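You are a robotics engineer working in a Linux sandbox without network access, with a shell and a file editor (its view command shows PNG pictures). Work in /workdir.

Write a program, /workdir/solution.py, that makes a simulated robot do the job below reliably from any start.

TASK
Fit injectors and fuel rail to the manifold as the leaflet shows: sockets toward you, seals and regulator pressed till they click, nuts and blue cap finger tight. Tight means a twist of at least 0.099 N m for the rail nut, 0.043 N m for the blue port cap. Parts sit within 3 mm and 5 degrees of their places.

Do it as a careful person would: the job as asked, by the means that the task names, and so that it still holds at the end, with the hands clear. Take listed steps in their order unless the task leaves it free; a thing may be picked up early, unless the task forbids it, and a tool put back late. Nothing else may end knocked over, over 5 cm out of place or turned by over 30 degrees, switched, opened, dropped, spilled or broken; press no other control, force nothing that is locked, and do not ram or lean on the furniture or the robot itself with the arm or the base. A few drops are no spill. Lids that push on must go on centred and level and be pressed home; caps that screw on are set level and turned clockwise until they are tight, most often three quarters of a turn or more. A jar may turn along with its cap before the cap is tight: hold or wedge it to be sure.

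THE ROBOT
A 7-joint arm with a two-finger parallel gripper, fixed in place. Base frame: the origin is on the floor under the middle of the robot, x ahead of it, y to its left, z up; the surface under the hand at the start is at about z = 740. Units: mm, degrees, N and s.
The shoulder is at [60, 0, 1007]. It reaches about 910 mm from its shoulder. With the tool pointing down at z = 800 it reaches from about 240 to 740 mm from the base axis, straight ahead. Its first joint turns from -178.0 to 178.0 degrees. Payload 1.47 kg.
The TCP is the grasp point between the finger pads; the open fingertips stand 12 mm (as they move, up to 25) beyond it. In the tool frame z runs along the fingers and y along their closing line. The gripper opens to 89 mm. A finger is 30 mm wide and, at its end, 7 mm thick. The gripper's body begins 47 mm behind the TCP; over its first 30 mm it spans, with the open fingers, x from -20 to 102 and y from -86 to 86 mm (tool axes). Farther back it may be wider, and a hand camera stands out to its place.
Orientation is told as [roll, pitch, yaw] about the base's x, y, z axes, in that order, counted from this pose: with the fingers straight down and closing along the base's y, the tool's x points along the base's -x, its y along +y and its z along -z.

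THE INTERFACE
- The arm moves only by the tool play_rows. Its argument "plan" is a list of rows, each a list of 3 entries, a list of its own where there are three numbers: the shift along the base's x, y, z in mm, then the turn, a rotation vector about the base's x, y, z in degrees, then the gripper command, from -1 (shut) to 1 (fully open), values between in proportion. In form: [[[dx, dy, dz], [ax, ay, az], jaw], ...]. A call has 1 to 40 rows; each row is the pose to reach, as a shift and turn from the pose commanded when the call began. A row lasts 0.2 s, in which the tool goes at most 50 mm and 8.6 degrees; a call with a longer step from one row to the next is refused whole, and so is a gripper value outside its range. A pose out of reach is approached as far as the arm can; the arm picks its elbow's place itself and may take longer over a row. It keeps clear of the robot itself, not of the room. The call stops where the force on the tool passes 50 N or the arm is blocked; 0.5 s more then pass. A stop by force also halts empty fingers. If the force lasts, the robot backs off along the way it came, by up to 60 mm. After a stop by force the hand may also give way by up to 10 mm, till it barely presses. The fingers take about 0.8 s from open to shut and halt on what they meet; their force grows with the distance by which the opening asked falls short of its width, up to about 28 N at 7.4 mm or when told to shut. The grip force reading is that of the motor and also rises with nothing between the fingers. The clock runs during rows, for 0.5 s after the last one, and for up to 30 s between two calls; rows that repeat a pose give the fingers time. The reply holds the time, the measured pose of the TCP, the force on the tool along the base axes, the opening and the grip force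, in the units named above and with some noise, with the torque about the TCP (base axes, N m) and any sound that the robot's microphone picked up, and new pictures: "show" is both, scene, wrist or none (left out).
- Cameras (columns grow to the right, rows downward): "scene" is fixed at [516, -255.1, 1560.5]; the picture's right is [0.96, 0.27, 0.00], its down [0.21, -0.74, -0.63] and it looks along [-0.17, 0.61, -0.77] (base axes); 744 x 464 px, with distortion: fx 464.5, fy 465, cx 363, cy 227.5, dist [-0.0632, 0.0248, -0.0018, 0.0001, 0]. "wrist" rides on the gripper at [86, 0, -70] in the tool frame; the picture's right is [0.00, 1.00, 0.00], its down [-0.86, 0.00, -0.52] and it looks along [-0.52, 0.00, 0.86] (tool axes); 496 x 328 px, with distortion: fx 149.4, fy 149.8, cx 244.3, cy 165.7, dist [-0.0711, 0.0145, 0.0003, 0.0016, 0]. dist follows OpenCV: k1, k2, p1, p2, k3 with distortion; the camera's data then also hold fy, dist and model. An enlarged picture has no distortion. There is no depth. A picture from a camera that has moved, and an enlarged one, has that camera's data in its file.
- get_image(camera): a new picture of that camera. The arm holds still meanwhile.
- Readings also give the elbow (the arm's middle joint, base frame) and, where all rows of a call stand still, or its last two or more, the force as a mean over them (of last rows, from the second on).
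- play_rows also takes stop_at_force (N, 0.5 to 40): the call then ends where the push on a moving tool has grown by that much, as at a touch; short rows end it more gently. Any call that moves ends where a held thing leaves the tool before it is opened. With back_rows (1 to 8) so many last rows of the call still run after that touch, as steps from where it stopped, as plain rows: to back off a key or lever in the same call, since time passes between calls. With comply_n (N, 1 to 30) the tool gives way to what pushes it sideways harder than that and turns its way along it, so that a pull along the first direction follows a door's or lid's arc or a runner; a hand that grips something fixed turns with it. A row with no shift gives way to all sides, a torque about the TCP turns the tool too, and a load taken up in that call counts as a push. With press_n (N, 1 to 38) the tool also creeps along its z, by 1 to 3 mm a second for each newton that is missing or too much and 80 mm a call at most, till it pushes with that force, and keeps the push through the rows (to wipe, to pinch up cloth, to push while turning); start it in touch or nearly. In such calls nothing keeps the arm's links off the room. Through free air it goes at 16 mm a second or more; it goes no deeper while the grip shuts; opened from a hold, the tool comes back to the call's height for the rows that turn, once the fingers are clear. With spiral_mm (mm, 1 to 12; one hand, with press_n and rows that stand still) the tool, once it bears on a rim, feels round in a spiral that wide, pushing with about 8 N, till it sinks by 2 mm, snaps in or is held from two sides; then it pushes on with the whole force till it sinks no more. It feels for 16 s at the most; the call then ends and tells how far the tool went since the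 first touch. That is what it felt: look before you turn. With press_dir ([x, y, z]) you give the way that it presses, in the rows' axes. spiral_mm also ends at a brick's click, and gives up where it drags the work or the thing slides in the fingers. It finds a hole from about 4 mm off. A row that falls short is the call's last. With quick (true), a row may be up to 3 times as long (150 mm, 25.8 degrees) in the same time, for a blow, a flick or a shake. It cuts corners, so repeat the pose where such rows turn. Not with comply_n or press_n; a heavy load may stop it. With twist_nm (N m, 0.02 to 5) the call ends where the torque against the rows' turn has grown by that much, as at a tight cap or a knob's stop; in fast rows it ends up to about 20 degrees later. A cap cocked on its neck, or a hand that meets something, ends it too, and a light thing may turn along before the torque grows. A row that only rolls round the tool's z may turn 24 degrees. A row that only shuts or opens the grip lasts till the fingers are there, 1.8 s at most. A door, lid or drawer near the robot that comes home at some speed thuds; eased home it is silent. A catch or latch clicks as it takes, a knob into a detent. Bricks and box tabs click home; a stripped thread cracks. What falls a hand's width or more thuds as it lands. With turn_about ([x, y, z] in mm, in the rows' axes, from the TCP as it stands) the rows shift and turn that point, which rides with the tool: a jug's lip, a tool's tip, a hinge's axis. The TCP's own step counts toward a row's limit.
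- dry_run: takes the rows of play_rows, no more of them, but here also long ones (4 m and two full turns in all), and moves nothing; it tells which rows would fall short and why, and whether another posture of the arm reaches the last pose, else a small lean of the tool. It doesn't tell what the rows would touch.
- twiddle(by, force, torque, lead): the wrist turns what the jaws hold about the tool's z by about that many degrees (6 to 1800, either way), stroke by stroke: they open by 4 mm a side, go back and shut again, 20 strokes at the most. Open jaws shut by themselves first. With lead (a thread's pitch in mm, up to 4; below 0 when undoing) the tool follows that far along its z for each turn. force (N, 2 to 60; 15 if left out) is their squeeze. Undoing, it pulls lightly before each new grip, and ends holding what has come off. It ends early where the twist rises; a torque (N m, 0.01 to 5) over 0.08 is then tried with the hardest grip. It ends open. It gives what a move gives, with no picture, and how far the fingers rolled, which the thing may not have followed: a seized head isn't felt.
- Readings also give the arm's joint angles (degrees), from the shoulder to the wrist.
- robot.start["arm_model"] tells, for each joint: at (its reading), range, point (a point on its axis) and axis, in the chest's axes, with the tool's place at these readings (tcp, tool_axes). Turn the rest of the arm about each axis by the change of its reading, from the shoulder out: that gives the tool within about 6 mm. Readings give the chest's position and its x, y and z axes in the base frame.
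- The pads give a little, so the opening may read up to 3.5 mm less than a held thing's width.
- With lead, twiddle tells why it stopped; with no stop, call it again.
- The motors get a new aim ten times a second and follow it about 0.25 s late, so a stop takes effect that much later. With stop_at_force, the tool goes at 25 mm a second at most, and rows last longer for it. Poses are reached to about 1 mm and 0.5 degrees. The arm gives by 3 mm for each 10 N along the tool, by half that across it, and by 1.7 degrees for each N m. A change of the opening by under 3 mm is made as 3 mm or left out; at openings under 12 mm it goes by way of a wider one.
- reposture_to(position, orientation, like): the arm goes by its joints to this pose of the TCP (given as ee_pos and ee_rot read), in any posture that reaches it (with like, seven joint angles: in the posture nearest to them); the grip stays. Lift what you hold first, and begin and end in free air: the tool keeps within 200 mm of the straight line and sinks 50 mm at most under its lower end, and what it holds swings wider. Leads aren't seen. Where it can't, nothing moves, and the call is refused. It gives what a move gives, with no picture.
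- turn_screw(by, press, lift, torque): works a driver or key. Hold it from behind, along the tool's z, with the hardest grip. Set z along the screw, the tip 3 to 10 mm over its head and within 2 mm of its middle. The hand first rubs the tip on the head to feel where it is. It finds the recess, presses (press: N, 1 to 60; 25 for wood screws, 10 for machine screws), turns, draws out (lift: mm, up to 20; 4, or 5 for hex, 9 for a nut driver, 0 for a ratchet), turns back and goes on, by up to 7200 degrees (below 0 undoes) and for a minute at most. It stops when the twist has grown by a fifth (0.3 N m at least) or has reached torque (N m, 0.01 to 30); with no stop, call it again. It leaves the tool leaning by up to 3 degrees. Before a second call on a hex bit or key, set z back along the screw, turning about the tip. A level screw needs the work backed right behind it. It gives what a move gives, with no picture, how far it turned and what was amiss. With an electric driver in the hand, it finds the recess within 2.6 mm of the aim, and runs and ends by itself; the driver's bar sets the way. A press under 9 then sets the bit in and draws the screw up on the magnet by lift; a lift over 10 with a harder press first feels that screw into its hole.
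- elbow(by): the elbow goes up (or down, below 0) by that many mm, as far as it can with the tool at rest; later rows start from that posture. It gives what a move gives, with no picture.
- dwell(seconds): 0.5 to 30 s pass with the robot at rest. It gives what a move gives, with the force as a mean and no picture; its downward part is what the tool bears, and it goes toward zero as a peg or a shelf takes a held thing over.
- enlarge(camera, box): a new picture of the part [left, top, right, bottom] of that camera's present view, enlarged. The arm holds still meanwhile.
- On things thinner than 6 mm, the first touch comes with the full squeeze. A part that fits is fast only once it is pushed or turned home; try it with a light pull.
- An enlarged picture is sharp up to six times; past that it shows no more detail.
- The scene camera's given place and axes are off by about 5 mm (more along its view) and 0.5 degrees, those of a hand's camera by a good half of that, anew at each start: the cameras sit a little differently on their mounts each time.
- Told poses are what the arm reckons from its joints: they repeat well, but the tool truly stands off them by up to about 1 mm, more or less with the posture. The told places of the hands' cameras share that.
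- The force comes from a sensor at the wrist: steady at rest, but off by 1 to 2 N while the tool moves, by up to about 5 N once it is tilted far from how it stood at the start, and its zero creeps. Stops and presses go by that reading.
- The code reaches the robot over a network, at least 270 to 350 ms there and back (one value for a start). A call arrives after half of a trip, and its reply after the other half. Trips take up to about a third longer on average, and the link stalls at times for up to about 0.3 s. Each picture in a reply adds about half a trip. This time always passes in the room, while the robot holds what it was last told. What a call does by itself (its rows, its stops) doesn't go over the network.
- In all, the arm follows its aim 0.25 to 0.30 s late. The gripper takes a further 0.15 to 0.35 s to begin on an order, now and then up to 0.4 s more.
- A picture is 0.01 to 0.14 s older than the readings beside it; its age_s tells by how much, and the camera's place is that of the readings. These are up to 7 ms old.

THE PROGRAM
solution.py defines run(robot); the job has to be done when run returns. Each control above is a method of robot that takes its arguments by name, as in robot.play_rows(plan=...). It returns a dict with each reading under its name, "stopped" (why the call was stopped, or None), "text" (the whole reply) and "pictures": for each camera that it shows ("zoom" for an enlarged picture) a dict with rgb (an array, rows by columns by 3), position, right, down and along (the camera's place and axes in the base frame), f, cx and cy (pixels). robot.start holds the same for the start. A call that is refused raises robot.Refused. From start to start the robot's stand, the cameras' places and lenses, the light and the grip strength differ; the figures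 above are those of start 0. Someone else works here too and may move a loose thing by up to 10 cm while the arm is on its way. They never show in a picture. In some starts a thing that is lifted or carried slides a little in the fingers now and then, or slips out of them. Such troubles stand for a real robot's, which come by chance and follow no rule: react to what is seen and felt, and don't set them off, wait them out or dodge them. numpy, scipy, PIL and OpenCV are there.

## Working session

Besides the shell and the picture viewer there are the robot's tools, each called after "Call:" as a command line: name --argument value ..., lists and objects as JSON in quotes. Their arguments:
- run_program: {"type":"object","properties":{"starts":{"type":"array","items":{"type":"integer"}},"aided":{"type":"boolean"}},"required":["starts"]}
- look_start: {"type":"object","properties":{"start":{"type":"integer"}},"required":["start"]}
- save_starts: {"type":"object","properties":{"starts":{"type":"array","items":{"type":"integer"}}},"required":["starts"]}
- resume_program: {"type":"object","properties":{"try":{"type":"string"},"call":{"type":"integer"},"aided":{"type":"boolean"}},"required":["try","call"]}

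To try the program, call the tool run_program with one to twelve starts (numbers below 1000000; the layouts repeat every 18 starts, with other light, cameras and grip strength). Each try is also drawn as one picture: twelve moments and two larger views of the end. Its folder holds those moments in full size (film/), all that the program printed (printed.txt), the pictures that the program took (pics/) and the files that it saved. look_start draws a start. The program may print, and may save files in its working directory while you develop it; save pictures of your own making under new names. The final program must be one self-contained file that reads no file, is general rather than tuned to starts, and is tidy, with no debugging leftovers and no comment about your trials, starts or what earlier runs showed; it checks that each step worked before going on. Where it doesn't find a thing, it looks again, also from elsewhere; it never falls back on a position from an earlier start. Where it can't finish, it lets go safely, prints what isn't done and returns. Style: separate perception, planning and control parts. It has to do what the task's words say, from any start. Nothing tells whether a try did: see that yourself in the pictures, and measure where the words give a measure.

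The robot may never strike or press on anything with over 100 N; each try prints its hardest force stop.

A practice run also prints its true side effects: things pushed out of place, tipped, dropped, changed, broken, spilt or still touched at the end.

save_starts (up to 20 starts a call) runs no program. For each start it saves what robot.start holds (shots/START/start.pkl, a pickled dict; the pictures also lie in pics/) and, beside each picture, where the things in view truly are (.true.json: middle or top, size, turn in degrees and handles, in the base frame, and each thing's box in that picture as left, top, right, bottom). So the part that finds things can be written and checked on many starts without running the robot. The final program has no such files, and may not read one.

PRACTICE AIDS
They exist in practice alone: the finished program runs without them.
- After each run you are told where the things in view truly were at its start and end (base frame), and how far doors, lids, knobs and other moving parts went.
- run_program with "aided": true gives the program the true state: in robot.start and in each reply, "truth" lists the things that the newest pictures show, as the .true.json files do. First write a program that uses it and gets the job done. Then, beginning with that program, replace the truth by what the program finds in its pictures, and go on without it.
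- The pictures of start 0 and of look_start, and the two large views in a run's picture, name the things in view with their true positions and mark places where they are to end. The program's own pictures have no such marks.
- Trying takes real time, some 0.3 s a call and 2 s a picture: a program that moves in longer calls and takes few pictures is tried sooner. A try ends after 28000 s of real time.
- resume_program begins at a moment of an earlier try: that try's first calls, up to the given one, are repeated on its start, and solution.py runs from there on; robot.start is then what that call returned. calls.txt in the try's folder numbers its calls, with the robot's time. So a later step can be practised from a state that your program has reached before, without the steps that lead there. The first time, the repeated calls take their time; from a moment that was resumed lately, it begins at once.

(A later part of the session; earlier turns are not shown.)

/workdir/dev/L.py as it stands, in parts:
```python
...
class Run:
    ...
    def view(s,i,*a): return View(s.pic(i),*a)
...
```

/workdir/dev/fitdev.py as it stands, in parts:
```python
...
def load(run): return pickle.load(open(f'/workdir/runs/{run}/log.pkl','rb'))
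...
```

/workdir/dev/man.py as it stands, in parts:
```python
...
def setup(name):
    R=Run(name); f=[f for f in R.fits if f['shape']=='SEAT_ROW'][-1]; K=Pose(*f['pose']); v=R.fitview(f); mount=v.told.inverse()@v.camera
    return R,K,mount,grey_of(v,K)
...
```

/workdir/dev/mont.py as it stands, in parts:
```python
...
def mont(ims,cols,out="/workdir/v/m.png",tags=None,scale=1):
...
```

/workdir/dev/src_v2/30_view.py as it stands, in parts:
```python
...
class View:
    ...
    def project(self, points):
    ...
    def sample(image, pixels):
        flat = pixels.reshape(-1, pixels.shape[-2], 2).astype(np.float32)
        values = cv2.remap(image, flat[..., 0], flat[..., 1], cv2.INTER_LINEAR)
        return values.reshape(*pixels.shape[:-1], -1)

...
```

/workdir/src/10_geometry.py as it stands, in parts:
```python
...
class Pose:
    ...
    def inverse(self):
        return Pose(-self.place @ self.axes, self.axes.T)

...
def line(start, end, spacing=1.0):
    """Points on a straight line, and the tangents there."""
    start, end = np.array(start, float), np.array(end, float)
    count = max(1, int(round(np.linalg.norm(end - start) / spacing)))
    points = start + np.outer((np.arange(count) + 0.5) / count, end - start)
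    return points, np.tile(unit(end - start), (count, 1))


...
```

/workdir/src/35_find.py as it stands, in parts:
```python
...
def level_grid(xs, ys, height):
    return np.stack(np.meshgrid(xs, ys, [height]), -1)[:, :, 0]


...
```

```bash
cd /workdir && cat src/60*.py; cat dev/hook.py dev/drop.py dev/t8.py dev/man.py dev/L.py dev/ed.py dev/build.sh
```

```text
class Fitter:
    """Works through the leaflet's steps, checking each."""

    TRIES = 8
    SEATING_FORCE, PRESSING_FORCE = 9.0, 45.0
    LOOKOUT = (0, -70, 280)
    # Where the camera is calibrated from: heading, distance, pitch and roll of the tool, and its shift.
    CALIBRATION_VIEWS = [
        (90, 200, 0, 0, (0, -90, 0)), (90, 200, 0, 0, (-100, -50, 0)), (90, 200, 0, 0, (100, -50, 0)),
        (90, 220, 0, 0, (0, 0, 0)), (180, 220, 0, 0, (0, 0, 0)), (180, 80, 0, 0, (0, 0, 0)),
        (90, 80, 0, 0, (0, 0, 0)), (0, 80, 0, 0, (0, 0, 0)), (0, 145, 0, 20, (0, 0, 0)),
        (0, 145, 0, -20, (0, 0, 0)), (0, 145, 22, 0, (0, 0, 0)), (0, 220, 0, 0, (0, 0, 0)),
    ]
    # Rounds of the search for loose parts: the tool's place and heading, and the middles of the patches looked at.
    SEARCH_ROUNDS = [
        [((230, -60, 260), 90, [(230, 0)]), ((0, -60, 260), 90, [(0, 0)]), ((-230, -60, 260), 90, [(-230, 0)])],
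        [((-330, -90, 260), 90, [(-500, -30), (-340, -270)]), ((0, -90, 260), 90, [(0, -270)]),
         ((330, -90, 260), 90, [(500, -30), (340, -270)])],
        [((200, 0, 260), 0, [(260, 140), (200, -80)]), ((-200, -20, 260), 180, [(-260, 140), (-200, -80)])],
    ]

    def __init__(self, robot):
        self.arm = Arm(robot)
        self.eyes = Eyes(self.arm)
        self.bench = None
        self.targets = {}
        self.load = self.load_origin = None

    # ---------------------------------------------------------------- getting about

    @property
    def points(self):
        return hand_points(self.arm.opening, self.load)

    def facing_kit(self, place, heading=90.0):
        return Pose(self.bench.manifold @ place, tool_axes(self.bench.manifold.heading + heading))

    def travel(self, goal):
        self.arm.move(*self.bench.route(self.arm.goal, goal, self.points))

    def withdraw(self):
        self.arm.move(self.bench.lifted(self.arm.goal, self.points), step=15.0)

    # ---------------------------------------------------------------- finding things

    def find_manifold(self):
        rough, score = find_kit(View(self.arm.robot.start["pictures"]["scene"]))
        self.bench = Bench(rough)
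        self.arm.swing_to(self.facing_kit(self.LOOKOUT))
        self.arm.set_opening(20)
        view = self.eyes.close_up(rough @ [(x, 0, SEAT_TOP) for x in SEAT_XS], 60)
        sighting = find_seat_row(view, rough)
        if sighting.support < 0.5:
            raise Mishap("the manifold is not found")
        self.bench.manifold = sighting.pose
        self.eyes.grey = grey_of(view, sighting.pose)
        return sighting

    def calibrate(self):
        """Finds how the hand camera truly sits, by looking at one seat from all round."""
        seat, views = self.bench.manifold @ Pose.of(SEAT_XS[-1], 0, SEAT_TOP), []
        for heading, distance, pitch, roll, shift in self.CALIBRATION_VIEWS:
            axes = tool_axes(seat.heading + heading, pitch, roll)
            tool = Pose(seat @ shift - distance * axes[:, 2], axes)
            if in_reach(tool):
                self.arm.move(tool)
                views.append(self.eyes.close_up(seat.place, 32))
        self.eyes.mount, place, count = calibrate_mount(views, seat)
        if count < 8:
            raise Mishap("the seat is not seen clearly enough to calibrate the camera")
        self.bench.manifold = self.bench.manifold.shifted(place - seat.place)
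        self.travel(self.facing_kit(self.LOOKOUT))
        view = self.eyes.close_up(self.bench.manifold @ [(x, 0, SEAT_TOP) for x in SEAT_XS], 25)
        self.bench.manifold = locate(view, SEAT_ROW, [self.bench.manifold], (5, 5, 0), (3, 3, 0, 0, 0, 2)).pose
        return count, self.eyes.mount.place

    def survey(self):
        """Looks the board over for the loose parts, and farther afield while any is missing."""
        bench, candidates = self.bench, []
        for stations in self.SEARCH_ROUNDS:
            for place, heading, patches in stations:
                self.travel(leaned_into_reach(self.facing_kit(place, heading)))
                for patch in patches:
                    middle = bench.manifold @ Pose.of(*patch)
                    view = self.eyes.close_up(middle @ [(x, y, 0) for x in (-180, 180) for y in (-155, 155)])
                    blocked = screen_of(bench.blocks(FIXTURES, bench.fitted.values()), 1.5)
                    candidates += [(Thing(part, sighting.pose), sighting) for part in bench.wanted
                                   for sighting in find_loose(view, middle, part, bench.manifold, blocked)]
            if bench.take_stock(candidates):
                break
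        return bench.loose

    def look_twice(self, points, axes, height=30.0, margin=10.0):
        """Close views of the points from two sides."""
        views, top = [], np.append(points[:, :2].mean(0), points[:, 2].max())
        for station in self.bench.stations(top, axes, self.points, height):
            self.travel(station)
            views.append(self.eyes.close_up(points, margin))
        return views

    def measure_slot(self, slot):
        """Where the part is to end, from the landmarks round its place."""
        manifold, places = self.bench.manifold, []
        for mark in slot.marks:
            guess, blocked = manifold @ Pose(mark), self.bench.screen()
            views = self.look_twice(guess @ circle(15, 12 * (slot.part is INJECTOR), 8)[0], tool_axes(manifold.heading + 90))
            rough = locate(views[0], slot.landmark, [guess], (6, 6, 0), blocked=blocked)
            sighting = refine(views, slot.landmark, rough.pose, (3, 3, 2, 0, 0, 0), blocked)
            if sighting.support < LEAST_SUPPORT:
                raise Mishap(f"the place for {slot.name} is not seen")
            places.append(manifold.inverse() @ sighting.pose.place)
        shift, span = np.mean(places, 0) - np.mean(slot.marks, 0), places[-1] - places[0]
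        return manifold @ Pose.of(*(slot.home + shift), rz=np.degrees(np.arctan2(span[1], span[0])))

    def examine(self, thing, axes, afresh=False, tilts=False):
        """A close measure of a thing near its known pose; `afresh`, it may rest there in any way."""
        part, manifold, blocked = thing.part, self.bench.manifold, self.bench.screen(thing)
        if part is RAIL:
            views = self.look_twice(thing.skin, tool_axes(manifold.heading + 90), 90.0)
        else:
            views = self.look_twice(thing.skin, axes)
        if afresh:
            rough = identify(views[0], part, thing.face, manifold, blocked)
        else:
            guesses = [thing.pose @ Pose.of(rz=angle) for angle in (part.reposes[0].turns if part is NUT else [0])]
            rough = locate(views[0], part.shape, guesses, (6, 6, 0), (3, 3, 0, 0, 0, 10 * bool(part.grip_turns)), blocked)
        tilt = 3 * ((tilts and part.top > 20) or rough.pose.lean > 1)
        return refine(views, part.shape, rough.pose, (3, 3, 2, tilt, tilt, 5 * bool(part.grip_turns)), blocked)

    def check_load(self):
        """Makes sure that the part is still held, and notes how it has slid."""
        load, skin = self.load, self.load.skin
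        if self.arm.opening > load.part.width / 2:
            view = self.eyes.close_up(self.arm.pose @ skin[(skin[:, 0] > -25) & (skin[:, 0] < 105)], 6)
            sighting = locate_load(view, self.arm.pose, load.part, load.pose, self.arm.opening)
            if sighting.support > LEAST_SUPPORT:
                before, load.pose = load.pose, sighting.pose
                return load.pose.place - before.place, turn_between(before.axes, load.pose.axes), self.arm.opening, sighting
            if not load.part.soft:
                return sighting
        self.load = None
        raise Mishap(f"the {load.part.name} has slipped out of the fingers")

    def inspect(self, slot, height):
        """Makes sure by a close look that the part sits at this height over its target, else counts it loose."""
        thing, place = self.bench.fitted[slot], self.targets[slot].raised(height)
        thing.pose = place
        sighting = self.examine(thing, tool_axes(self.bench.manifold.heading + 90), tilts=True)
        off = place.inverse() @ sighting.pose
        turned = abs(off.heading) * thing.part.keyed
        if sighting.support < LEAST_SUPPORT or np.hypot(*off.place[:2]) > 1.5 or abs(off.place[2]) > 1.8 or max(off.lean, turned) > 6:
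            print("OFF", slot.name, off.place, off.lean, off.heading, sighting.support)
        return off.place, off.lean, off.heading, sighting.support

    # ---------------------------------------------------------------- handling parts

    def pick_up(self, slot):
        part, bench, upright = slot.part, self.bench, isinstance(slot.fastening, Thread)
        thing = bench.choose(part)
        self.arm.set_opening(approach_opening(part))
        axes = tool_axes(*bench.plan_grip(thing, upright)) if thing.upright else self.facing_kit((0, 0, 0)).axes
        sighting = self.examine(thing, axes, afresh=True)
        if sighting.support < LEAST_SUPPORT:
            bench.refute(thing)
            raise Mishap(f"the {part.name} is not where it was seen")
        thing.pose = sighting.pose
        if not thing.upright:
            bench.refute(thing)
            raise Mishap(f"the {part.name} has tumbled")
        heading, pitch = bench.plan_grip(thing, upright)
        grip = grip_pose(thing, heading, pitch)
        self.travel(bench.lifted(grip, self.points))
        if self.arm.touch(grip, step=5.0):
            raise Mishap(f"the fingers met something over the {part.name}")
        self.arm.set_opening(part.width - 4 if part.soft else 0)
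        if not self.arm.grips(part.width):
            self.arm.set_opening(approach_opening(part))
            raise Mishap(f"the fingers missed the {part.name}")
        bench.loose.remove(thing)
        if not part.keyed:
            thing.pose = Pose(thing.pose.place, turn((heading - 90) * UP))
        held = self.arm.pose.inverse() @ thing.pose
        self.load, self.load_origin = Thing(part, held.shifted((0, -held.place[1], 0))), thing.pose
        self.arm.move(self.arm.goal.raised(20), step=6.0)
        return self.load.pose

    def lower(self, rest, entry):
        """Brings the held part to rest at this pose; it starts to go on `entry` above it. Gives how high it stays."""
        self.travel((rest @ self.load.pose.inverse()).raised(entry + 16))
        self.check_load()
        tool = rest @ self.load.pose.inverse()
        self.arm.move(tool.raised(entry + 4), step=6.0)
        if not self.arm.feel_down(tool.raised(-8), self.SEATING_FORCE):
            raise Mishap(f"the {self.load.part.name} finds nothing to rest on")
        return (self.arm.pose @ self.load.pose).place - rest.place

    def set_in(self, slot):
        rest = self.bench.plan_setting(self.targets[slot].raised(slot.rest), self.load)
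        for _ in range(2):
            if self.lower(rest, slot.entry - slot.rest)[2] < 2.4:
                return
        raise Mishap(f"{slot.name} does not go in")

    def let_go(self):
        """Opens the fingers, and gives the thing as it was left."""
        thing = Thing(self.load.part, self.arm.pose @ self.load.pose)
        self.arm.set_opening(approach_opening(thing.part))
        self.load = None
        return thing

    def put_back(self):
        self.lower(self.load_origin, 20.0)
        self.bench.loose.append(self.let_go())
        self.withdraw()

    def press_home(self, slot):
        snap, thing = slot.fastening, self.bench.fitted[slot]
        self.arm.set_opening(snap.opening)
        tool = self.bench.plan_upright(thing.pose @ (snap.height * UP), snap.opening, thing)
        self.travel(tool.raised(6))
        if not self.arm.touch(tool.raised(-8)):
            raise Mishap(f"{slot.name} is not felt in its place")
        first = self.arm.pose.place - tool.place
        if not self.arm.clicked:
            self.arm.push(self.PRESSING_FORCE)
        result = first, self.arm.pose.place - tool.place
        self.arm.move(tool.raised(8), step=5.0)
        if not self.arm.clicked:
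            raise Mishap(f"{slot.name} does not click")
        return result

    def screw_home(self, slot):
        thread, turned = slot.fastening, 0.0
        start = self.arm.goal
        for _ in range(8):
            angle, tight = self.arm.twiddle(720, thread)
            turned += angle
            if tight:
                return turned, self.arm.pose.place - start.place
            self.arm.move(start.raised(-min(thread.pitch * turned / 360, slot.rest)), step=5.0)
        raise Mishap(f"{slot.name} does not go tight")

    # ---------------------------------------------------------------- the job

    def recover(self):
        self.withdraw()
        if self.load:
            try:
                return self.put_back()
            except Mishap:
                self.withdraw()
        self.survey()

    def place(self, slot):
        self.targets[slot] = self.measure_slot(slot)
        self.pick_up(slot)
        self.arm.clicked = False
        self.set_in(slot)
        if isinstance(slot.fastening, Thread):
            self.screw_home(slot)
        self.bench.fitted[slot] = self.let_go()
        self.withdraw()

    def fit(self, slot):
        if slot not in self.bench.fitted:
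            self.place(slot)
        if isinstance(slot.fastening, Snap) and not self.arm.clicked:
            self.inspect(slot, slot.rest)
            self.press_home(slot)
        self.inspect(slot, 0)

    def retry(self, step, *arguments):
        for tries_left in reversed(range(self.TRIES)):
            try:
                return step(*arguments)
            except Mishap:
                if not tries_left:
                    raise
                self.recover()

    def work(self):
        self.find_manifold()
        self.calibrate()
        self.survey()
        for slot in SLOTS:
            self.retry(self.fit, slot)


def run(robot):
    fitter = Fitter(robot)
    try:
        fitter.work()
    except Mishap as mishap:
        print("Not done:", mishap)


# ---------------------------------------------------------------- DEV HOOK
import pickle as _pk, time as _time, traceback as _tb, functools as _ft
np.set_printoptions(suppress=True,precision=2,linewidth=200)
_LOG=[]; _CTX=dict(call=0,t=0,stack=[])
def _pack(pic):
    pic['id']=sum(1 for l in _LOG if l['k']=='pic')
    d={k:v for k,v in pic.items() if k!='rgb'}; d['png']=cv2.imencode('.png',pic['rgb'])[1].tobytes()
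    _LOG.append(dict(k='pic',pic=d,call=_CTX['call'],stack=list(_CTX['stack']),reading=_CTX.get('reading')))
_TR=open('trace.txt','w')
def _say(*a): print(f"[{_CTX['call']} {_CTX['t']:.0f}s]"+' '*len(_CTX['stack']),*a,file=_TR,flush=True)
class _Spy:
    def __init__(s,robot):
        s._r=robot; s.Refused=robot.Refused; s.start=robot.start
        _LOG.append(dict(k='call',name='start',kw={},reply={k:v for k,v in robot.start.items() if k!='pictures'},call=0,stack=[]))
        for p in robot.start.get('pictures',{}).values(): _pack(p)
    def __getattr__(s,name):
        def call(**kw):
            r=getattr(s._r,name)(**kw); _CTX['call']+=1; _CTX['t']=r.get('time',_CTX['t'])
            rep={k:v for k,v in r.items() if k!='pictures'}; B=getattr(_CTX.get('job'),'bench',None)
            if B: rep['K']=(B.manifold.place,B.manifold.axes)
            if 'ee_pos' in r: _CTX['reading']={k:v for k,v in rep.items() if k not in('text','truth')}
            _LOG.append(dict(k='call',name=name,kw=kw,reply=rep,call=_CTX['call'],stack=list(_CTX['stack'])))
            for p in (r.get('pictures') or {}).values(): _pack(p)
            heard=[l for l in r['text'].split('\n') if l.startswith('heard')]
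            if heard or (r.get('stopped') and 'as much as was asked' not in r['stopped']): _say('!!',name,heard,(r.get('stopped') or '')[:150])
            return r
        return call
_vinit=View.__init__
def _v(self,picture,*a):
    _vinit(self,picture,*a); self.id=picture.get('id')
View.__init__=_v
def _name(shape):
    for k,v in globals().items():
        if v is shape: return k
        if getattr(v,'shape',None) is shape: return k+'.shape'
    return '?'
_refine=refine
def refine(views,shape,pose,*a,**kw):
    s=_refine(views,shape,pose,*a,**kw)
    _LOG.append(dict(k='fit',id=[v.id for v in views],cam=[(v.camera.place,v.camera.axes) for v in views],shape=_name(shape),pose=(s.pose.place,s.pose.axes),support=s.support,call=_CTX['call'],stack=list(_CTX['stack'])))
    return s
def _short(x):
    J=_CTX.get('job'); K=getattr(getattr(J,'bench',None),'manifold',None)
    if isinstance(x,Pose):
        p=K.inverse()@x if K is not None and np.linalg.norm(x.place)>400 else x
        return f"P{p.place}h{p.heading:.1f}l{p.lean:.1f}"
    if isinstance(x,Sighting): return f"S({_short(x.pose)},{x.support:.2f},#{x.view.id})"
    if isinstance(x,Thing): return x.part.name[:3]+_short(x.pose)
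    if hasattr(x,'name'): return str(x.name)+(_short(x.pose) if hasattr(x,'pose') and isinstance(x.pose,Pose) else '')
    if isinstance(x,(list,tuple)): return '('+','.join(_short(y) for y in x[:16])+')'
    if isinstance(x,(float,np.floating)): return f'{x:.2f}'
    if isinstance(x,(int,str,bool,type(None),np.bool_)): return str(x)
    if isinstance(x,np.ndarray) and x.size<7: return str(x)
    return type(x).__name__
def _trace(cls,quiet=()):
    for n,f in list(vars(cls).items()):
        if callable(f) and not isinstance(f,staticmethod) and not n.startswith('__') and n not in quiet:
            def wrap(n=n,f=f):
                def g(self,*a,**kw):
                    if cls.__name__=='Fitter': _CTX['job']=self
                    _CTX['stack'].append(n)
                    try: r=f(self,*a,**kw)
                    except Exception as e:
                        _CTX['stack'].pop(); _say(n,_short(a),'RAISED',type(e).__name__,str(e)[:100]); raise
                    _CTX['stack'].pop(); _say(n,_short(a),'->',_short(r)); return r
                return g
            setattr(cls,n,wrap())
_trace(Fitter,quiet=('facing_kit','travel','look_twice','withdraw','let_go','retry','place','fit','work'))
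_run=run
def run(robot):
    t0=_time.time()
    try: _run(_Spy(robot))
    finally:
        _say('real',round(_time.time()-t0),'s'); _pk.dump(_LOG,open('log.pkl','wb'))

# ---------------------------------------------------------------- DEV: letting go on purpose
import random as _rnd
_rng=_rnd.Random()
def _seed(robot): _rng.seed(repr(robot.start['pictures']['scene']['rgb'][::40,::40].sum()))
def _drop_on(self,goals,distance):
    arm=self.arm; poses=arm._path([g for g in goals for _ in range(2)],36.0)[:36]
    run=np.cumsum(np.linalg.norm(np.diff([arm.aim.place]+[p.place for p in poses],axis=0),axis=1))
    k=min(int(np.searchsorted(run,distance)),len(poses)-1); poses=poses[:k+3]
    poses=[p for p in poses if np.linalg.norm(turn_between(arm.aim.axes,p.axes))<155]
    jaw=lambda w:2*w/FULL_OPENING-1
    rows=[[(p.place-arm.aim.place).tolist(),turn_between(arm.aim.axes,p.axes).tolist(),jaw(arm.asked_opening if i<k else self.load.part.width+8)] for i,p in enumerate(poses)]
    rows+=[rows[-1][:2]+[jaw(self.load.part.width+8)]]*3
    arm._call(arm.robot.play_rows,plan=rows); arm.aim=arm.told
    arm._play([arm.aim]*5)
    _say('DROPPED',self.load.part.name,_short(poses[min(k,len(poses)-1)]))
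    raise Mishap('a move was stopped: dev drop')
_travel=Fitter.travel
Fitter.drop_chance=lambda self:0
def _travel_drop(self,goal):
    if self.load and not getattr(self.load,'carried',0):
        self.load.carried=1
        if _rng.random()<self.drop_chance(): _drop_on(self,self.bench.route(self.arm.goal,goal,self.points),_rng.uniform(20,125))
    _travel(self,goal)
Fitter.travel=_travel_drop
# close-view test on dropped things
exec(open('/workdir/dev/man.py').read())
P={'yellow':INJECTOR,'seal':SEAL,'spacer':SPACER,'red':RAIL,'nut':NUT,'regul':REGULATOR,'cap':CAP}
rng=np.random.default_rng(0); ims=[];tags=[]
for n in sys.argv[1].split(','):
    R,K,mount,grey=setup(f'022_start{n}'); blocked=screen_of([b.carried(K) for b in GROUND+OBSTACLES],1.5)
    for l in R.log:
        if l['k']!='thing' or l['first']+1>=len(R.pics): continue
        x=l['truth']; part=[p for k,p in P.items() if k in x['name']][0]; vs=[R.view(l['first']+i,mount,grey) for i in(0,1)]
        c=np.array(x['centre'],float); t=time.time()
        c0=K@(R.K.inverse()@c-(0,1.4,0)) if part is not RAIL else c
        face=Pose(c0+(*rng.normal(0,2,2),part.width/4 if x['tilt']>5 else part.face_height-part.top/2),K.axes)
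        ss=identify(vs[0],part,face,K,blocked,10); s=measure(vs,part,[q.pose for q in ss[:3]],blocked)
        d=K.axes.T@(s.pose@(part.top/2*UP)-c0); tl=min(x['tilt'],180-x['tilt']) if part.flips else x['tilt']
        bad=abs(s.pose.lean-tl)>6 or np.linalg.norm(d)>(4 if part not in(INJECTOR,RAIL) else 12)
        print(n,l['first'],part.name[:3],'t',x['tilt'],'z',c[2]-754,'| lean %.0f sup %.2f'%(s.pose.lean,s.support),d.round(1),' '.join(f'{q.pose.lean:.0f}:{q.evidence:.0f}' for q in ss[:3]),'%.1fs'%(time.time()-t),'BAD'*int(bad))
        if bad or s.support<.45:
            for v in vs: ims.append(overlay(v,part.shape,s.pose,up=1,blocked=blocked)); tags.append(f"{n}:{l['first']}")
if ims: mont([cv2.resize(i,None,fx=.75,fy=.75,interpolation=cv2.INTER_AREA) for i in ims[:24]],4,tags=tags[:24])
exec(open('/workdir/dev/L.py').read())
def setup(name):
    R=Run(name); f=[f for f in R.fits if f['shape']=='SEAT_ROW'][-1]; K=Pose(*f['pose']); v=R.fitview(f); mount=v.told.inverse()@v.camera
    return R,K,mount,grey_of(v,K)
def wire(v,K,blocks,up=2):
    im=cv2.resize(np.clip((v.rgb/255.)**.7*270,0,255).astype(np.uint8),None,fx=up,fy=up,interpolation=cv2.INTER_CUBIC)
    for b in blocks:
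        if b.radius: s=Shape(Lathe((0,b.z[0]),(b.radius,b.z[0]),(b.radius,b.z[1]),(0,b.z[1]),centre=(b.x[0],b.y[0])))
        else: s=Shape(Prism.box(b.x,b.y,b.z))
        p=projected_outline(v,s,K@b.pose)[1]
        for x,y in (p+.5)*up-.5:
            if 0<=x<im.shape[1] and 0<=y<im.shape[0]: im[int(y),int(x)]=(255,0,255)
    return im
import glob,sys,pickle,time
exec(''.join(open(f).read() for f in sorted(glob.glob('/workdir/src/*.py')))+open('/workdir/dev/fitdev.py').read())
class Run:
    def __init__(s,name):
        s.name=name; s.log=pickle.load(open(f'/workdir/runs/{name}/log.pkl','rb'))
        s.pics=[l for l in s.log if l['k']=='pic']; s.calls=[l for l in s.log if l['k']=='call']; s.fits=[l for l in s.log if l['k']=='fit']
        t=[x for x in s.calls[0]['reply'].get('truth',[]) if 'red' in x['name']]
        if t: s.K=Pose.of(*t[0]['centre'][:2],754,0,0,t[0]['yaw'])@Pose.of(0,77.4,0)
    def pic(s,i):
        p=dict(s.pics[i]['pic']); p['rgb']=cv2.imdecode(np.frombuffer(p['png'],np.uint8),1); return p
    def view(s,i,*a): return View(s.pic(i),*a)
    def fitview(s,f,k=0):
        v=s.view(f['id'][k]); v.camera=Pose(*f['cam'][k]); return v
    def tool(s,i):
        r=s.pics[i]['reading']; return Pose(r['ee_pos'],Rotation.from_euler('xyz',r['ee_rot'],degrees=True).as_matrix()@TOOL_DOWN)
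def sub(f,a,b,n=1):
    f='/workdir/src/'+f; s=open(f).read(); assert s.count(a)>=1,(f,a); assert s.count(a)==n,(f,a,s.count(a)); open(f,'w').write(s.replace(a,b))
def between(f,a,b,new):
    f='/workdir/src/'+f; s=open(f).read(); assert s.count(a)==1,(f,a,s.count(a)); i=s.index(a); j=s.index(b,i) if b else len(s); open(f,'w').write(s[:i]+new+s[j:])
#!/bin/bash
cd /workdir; if [ "$1" = final ]; then cat src/*.py > solution.py; else cat src/*.py dev/hook.py "$@" > solution.py; fi; python -m py_compile solution.py
```

```bash
cd /workdir && grep -n "FIXTURES\b" -A3 dev/src_v2/20_kit.py | head -30; python - <<'E'
import pickle
L=pickle.load(open('runs/020_start20/log.pkl','rb'))
c=[l for l in L if l['k']=='call']
print([k for k in c[5]['reply']])
t=[l for l in c if l['name']=='twiddle']
print(t[2]['reply']['text'][:900]); print('....'); print(t[3]['reply']['text'][:900])
E
grep -h "find_manifold\|screw_home" runs/020_start*/trace.txt | cut -c1-110 | head -24
```

```text
24:FIXTURES = [TABLE, BOARD, MANIFOLD, PLENUM, *STUD_POSTS, *LEAFLET]
25-
26-
27-def threaded_pin(length, top=0.0, centre=(0.0, 0.0)):
['stopped', 'text', 'time', 'ee_pos', 'ee_rot', 'ft_force', 'torque', 'grip_width', 'grip_force', 'joint angles', 'elbow', "joints allow a turn about the tool's z of", 'chest position', 'chest axes', 'truth', 'K']
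time: 1026.8
ee_pos: [492.9, 357.0, 926.0]
ee_rot: [0.3, 0.5, 37.9]
ft_force: [0.4, 0.3, -0.1]
mean force: [0.32, 0.34, -0.18]
torque: [-0.05, 0.04, 0.02]
grip_width: 22.4
grip_force: 0.0
joint angles: [59.5, 21.3, -23.4, 98.0, 9.7, 63.3, 175.2]
elbow: [155.0, 120.0, 1263.0]
chest position: [0.1, -0.0, 1006.9]
chest axes: [[1.0, 0.0, 0.0], [0.0, 1.0, 0.0], [0.0, 0.0, 1.0]]
fingers rolled: 720.0
strokes: 5
....
time: 1054.5
ee_pos: [493.4, 357.3, 925.2]
ee_rot: [-0.7, -0.4, -157.8]
ft_force: [0.4, 0.4, -0.1]
mean force: [0.36, 0.52, -0.14]
torque: [-0.06, 0.04, 0.02]
grip_width: 23.2
grip_force: 0.0
joint angles: [96.5, 67.2, -94.7, 93.4, 67.4, 93.6, -20.6]
elbow: [81.8, 273.1, 1124.1]
chest position: [0.1, -0.0, 1006.9]
chest axes: [[1.0, 0.0, 0.0], [0.0, 1.0, 0.0], [0.0, 0.0, 1.0]]
fingers rolled: 32.0
strokes: 2
stopped: the twist at the wrist rose to the torque asked for
[4 8s] find_manifold () -> S(P[0. 0. 0.]h0.0l0.0,0.91,#2)
[441 1115s] screw_home (nut 1) -> (2161.00,[ 0.1  0.1 -7.8])
[488 1377s] screw_home (nut 2) -> (2161.00,[ 0.1  0.2 -7.4])
[558 1595s] screw_home (blue cap) -> (1062.00,[-0.2  0.  -3. ])
[4 9s] find_manifold () -> S(P[0. 0. 0.]h-0.0l0.0,0.92,#2)
[410 1042s] screw_home (nut 1) -> (2162.00,[-0.4 -0.1 -7.1])
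[457 1299s] screw_home (nut 2) -> (2161.00,[ 0.6 -0.2 -7. ])
[525 1512s] screw_home (blue cap) -> (1054.00,[ 0.1  0.1 -3.5])
[4 9s] find_manifold () -> S(P[0. 0. 0.]h-0.0l0.0,0.89,#2)
[440 1054s] screw_home (nut 1) -> (2192.00,[-0.7 -0.6 -8.3])
[489 1306s] screw_home (nut 2) -> (2162.00,[ 0.3 -0.2 -7.4])
[559 1516s] screw_home (blue cap) -> (1054.00,[-0.4 -0.5 -3.4])
[4 9s] find_manifold () -> S(P[0. 0. 0.]h-0.0l0.0,0.93,#2)
[415 1023s] screw_home (nut 1) -> (2161.00,[-0.4 -0.1 -7.6])
[462 1280s] screw_home (nut 2) -> (2161.00,[-0.1  0.  -8.1])
[532 1495s] screw_home (blue cap) -> (1053.00,[ 0.  -0.3 -2.5])
[4 10s] find_manifold () -> S(P[0. 0. 0.]h-0.0l0.0,0.93,#2)
[408 1036s] screw_home (nut 1) -> (2191.00,[-0.2 -0.3 -8.2])
[443 1247s] screw_home (nut 2) -> (2161.00,[-0.5 -0.1 -7.8])
[512 1461s] screw_home (blue cap) -> (1052.00,[ 0.  -0.2 -4. ])
[4 10s] find_manifold () -> S(P[0. 0. 0.]h-0.0l0.0,0.90,#2)
[403 1011s] screw_home (nut 1) -> (2161.00,[-0.5 -0.7 -7.7])
[451 1275s] screw_home (nut 2) -> (2161.00,[ 0.   0.  -7.4])
[520 1490s] screw_home (blue cap) -> (1052.00,[-0.1 -0.2 -2.1])
```

View /workdir/start0/pics/000_scene.png

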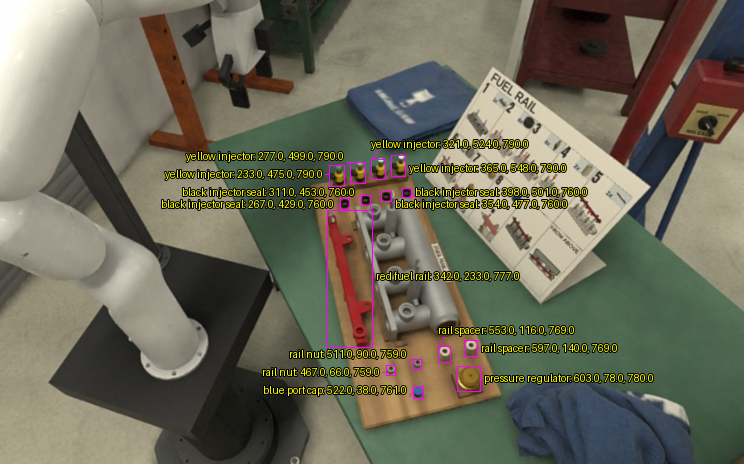

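```bash
cd /workdir && cat > dev/t9.py <<'E'
exec(open('/workdir/dev/man.py').read().replace("/workdir/dev/L.py","/tmp/L2.py"))
ims=[]
for n in ('020_start18','020_start19','020_start24'):
    R,K,mount,grey=setup(n); v=R.view(0)
    g=K@level_grid(np.arange(-600,600,2.),np.arange(300,-450,-2.),-14)
    im=v.sample(v.rgb,v.project(g)).astype(np.uint8).copy()
    for y in range(-400,1,50): cv2.line(im,(290,(300-y)//2),(310,(300-y)//2),(255,255,0),1); cv2.putText(im,str(y),(312,(300-y)//2+3),0,.3,(255,255,0))
    print(n,K.inverse()@np.zeros(3)); ims.append(im)
mont(ims,2)
E
sed 's#/workdir/src/\*.py#/workdir/dev/src_v2/*.py#' dev/L.py > /tmp/L2.py; python dev/t9.py
```

```text
020_start18 [  38.68 -490.95 -754.27]
020_start19 [  -3.91 -466.96 -753.91]
020_start24 [  78.58 -626.83 -753.08]
```

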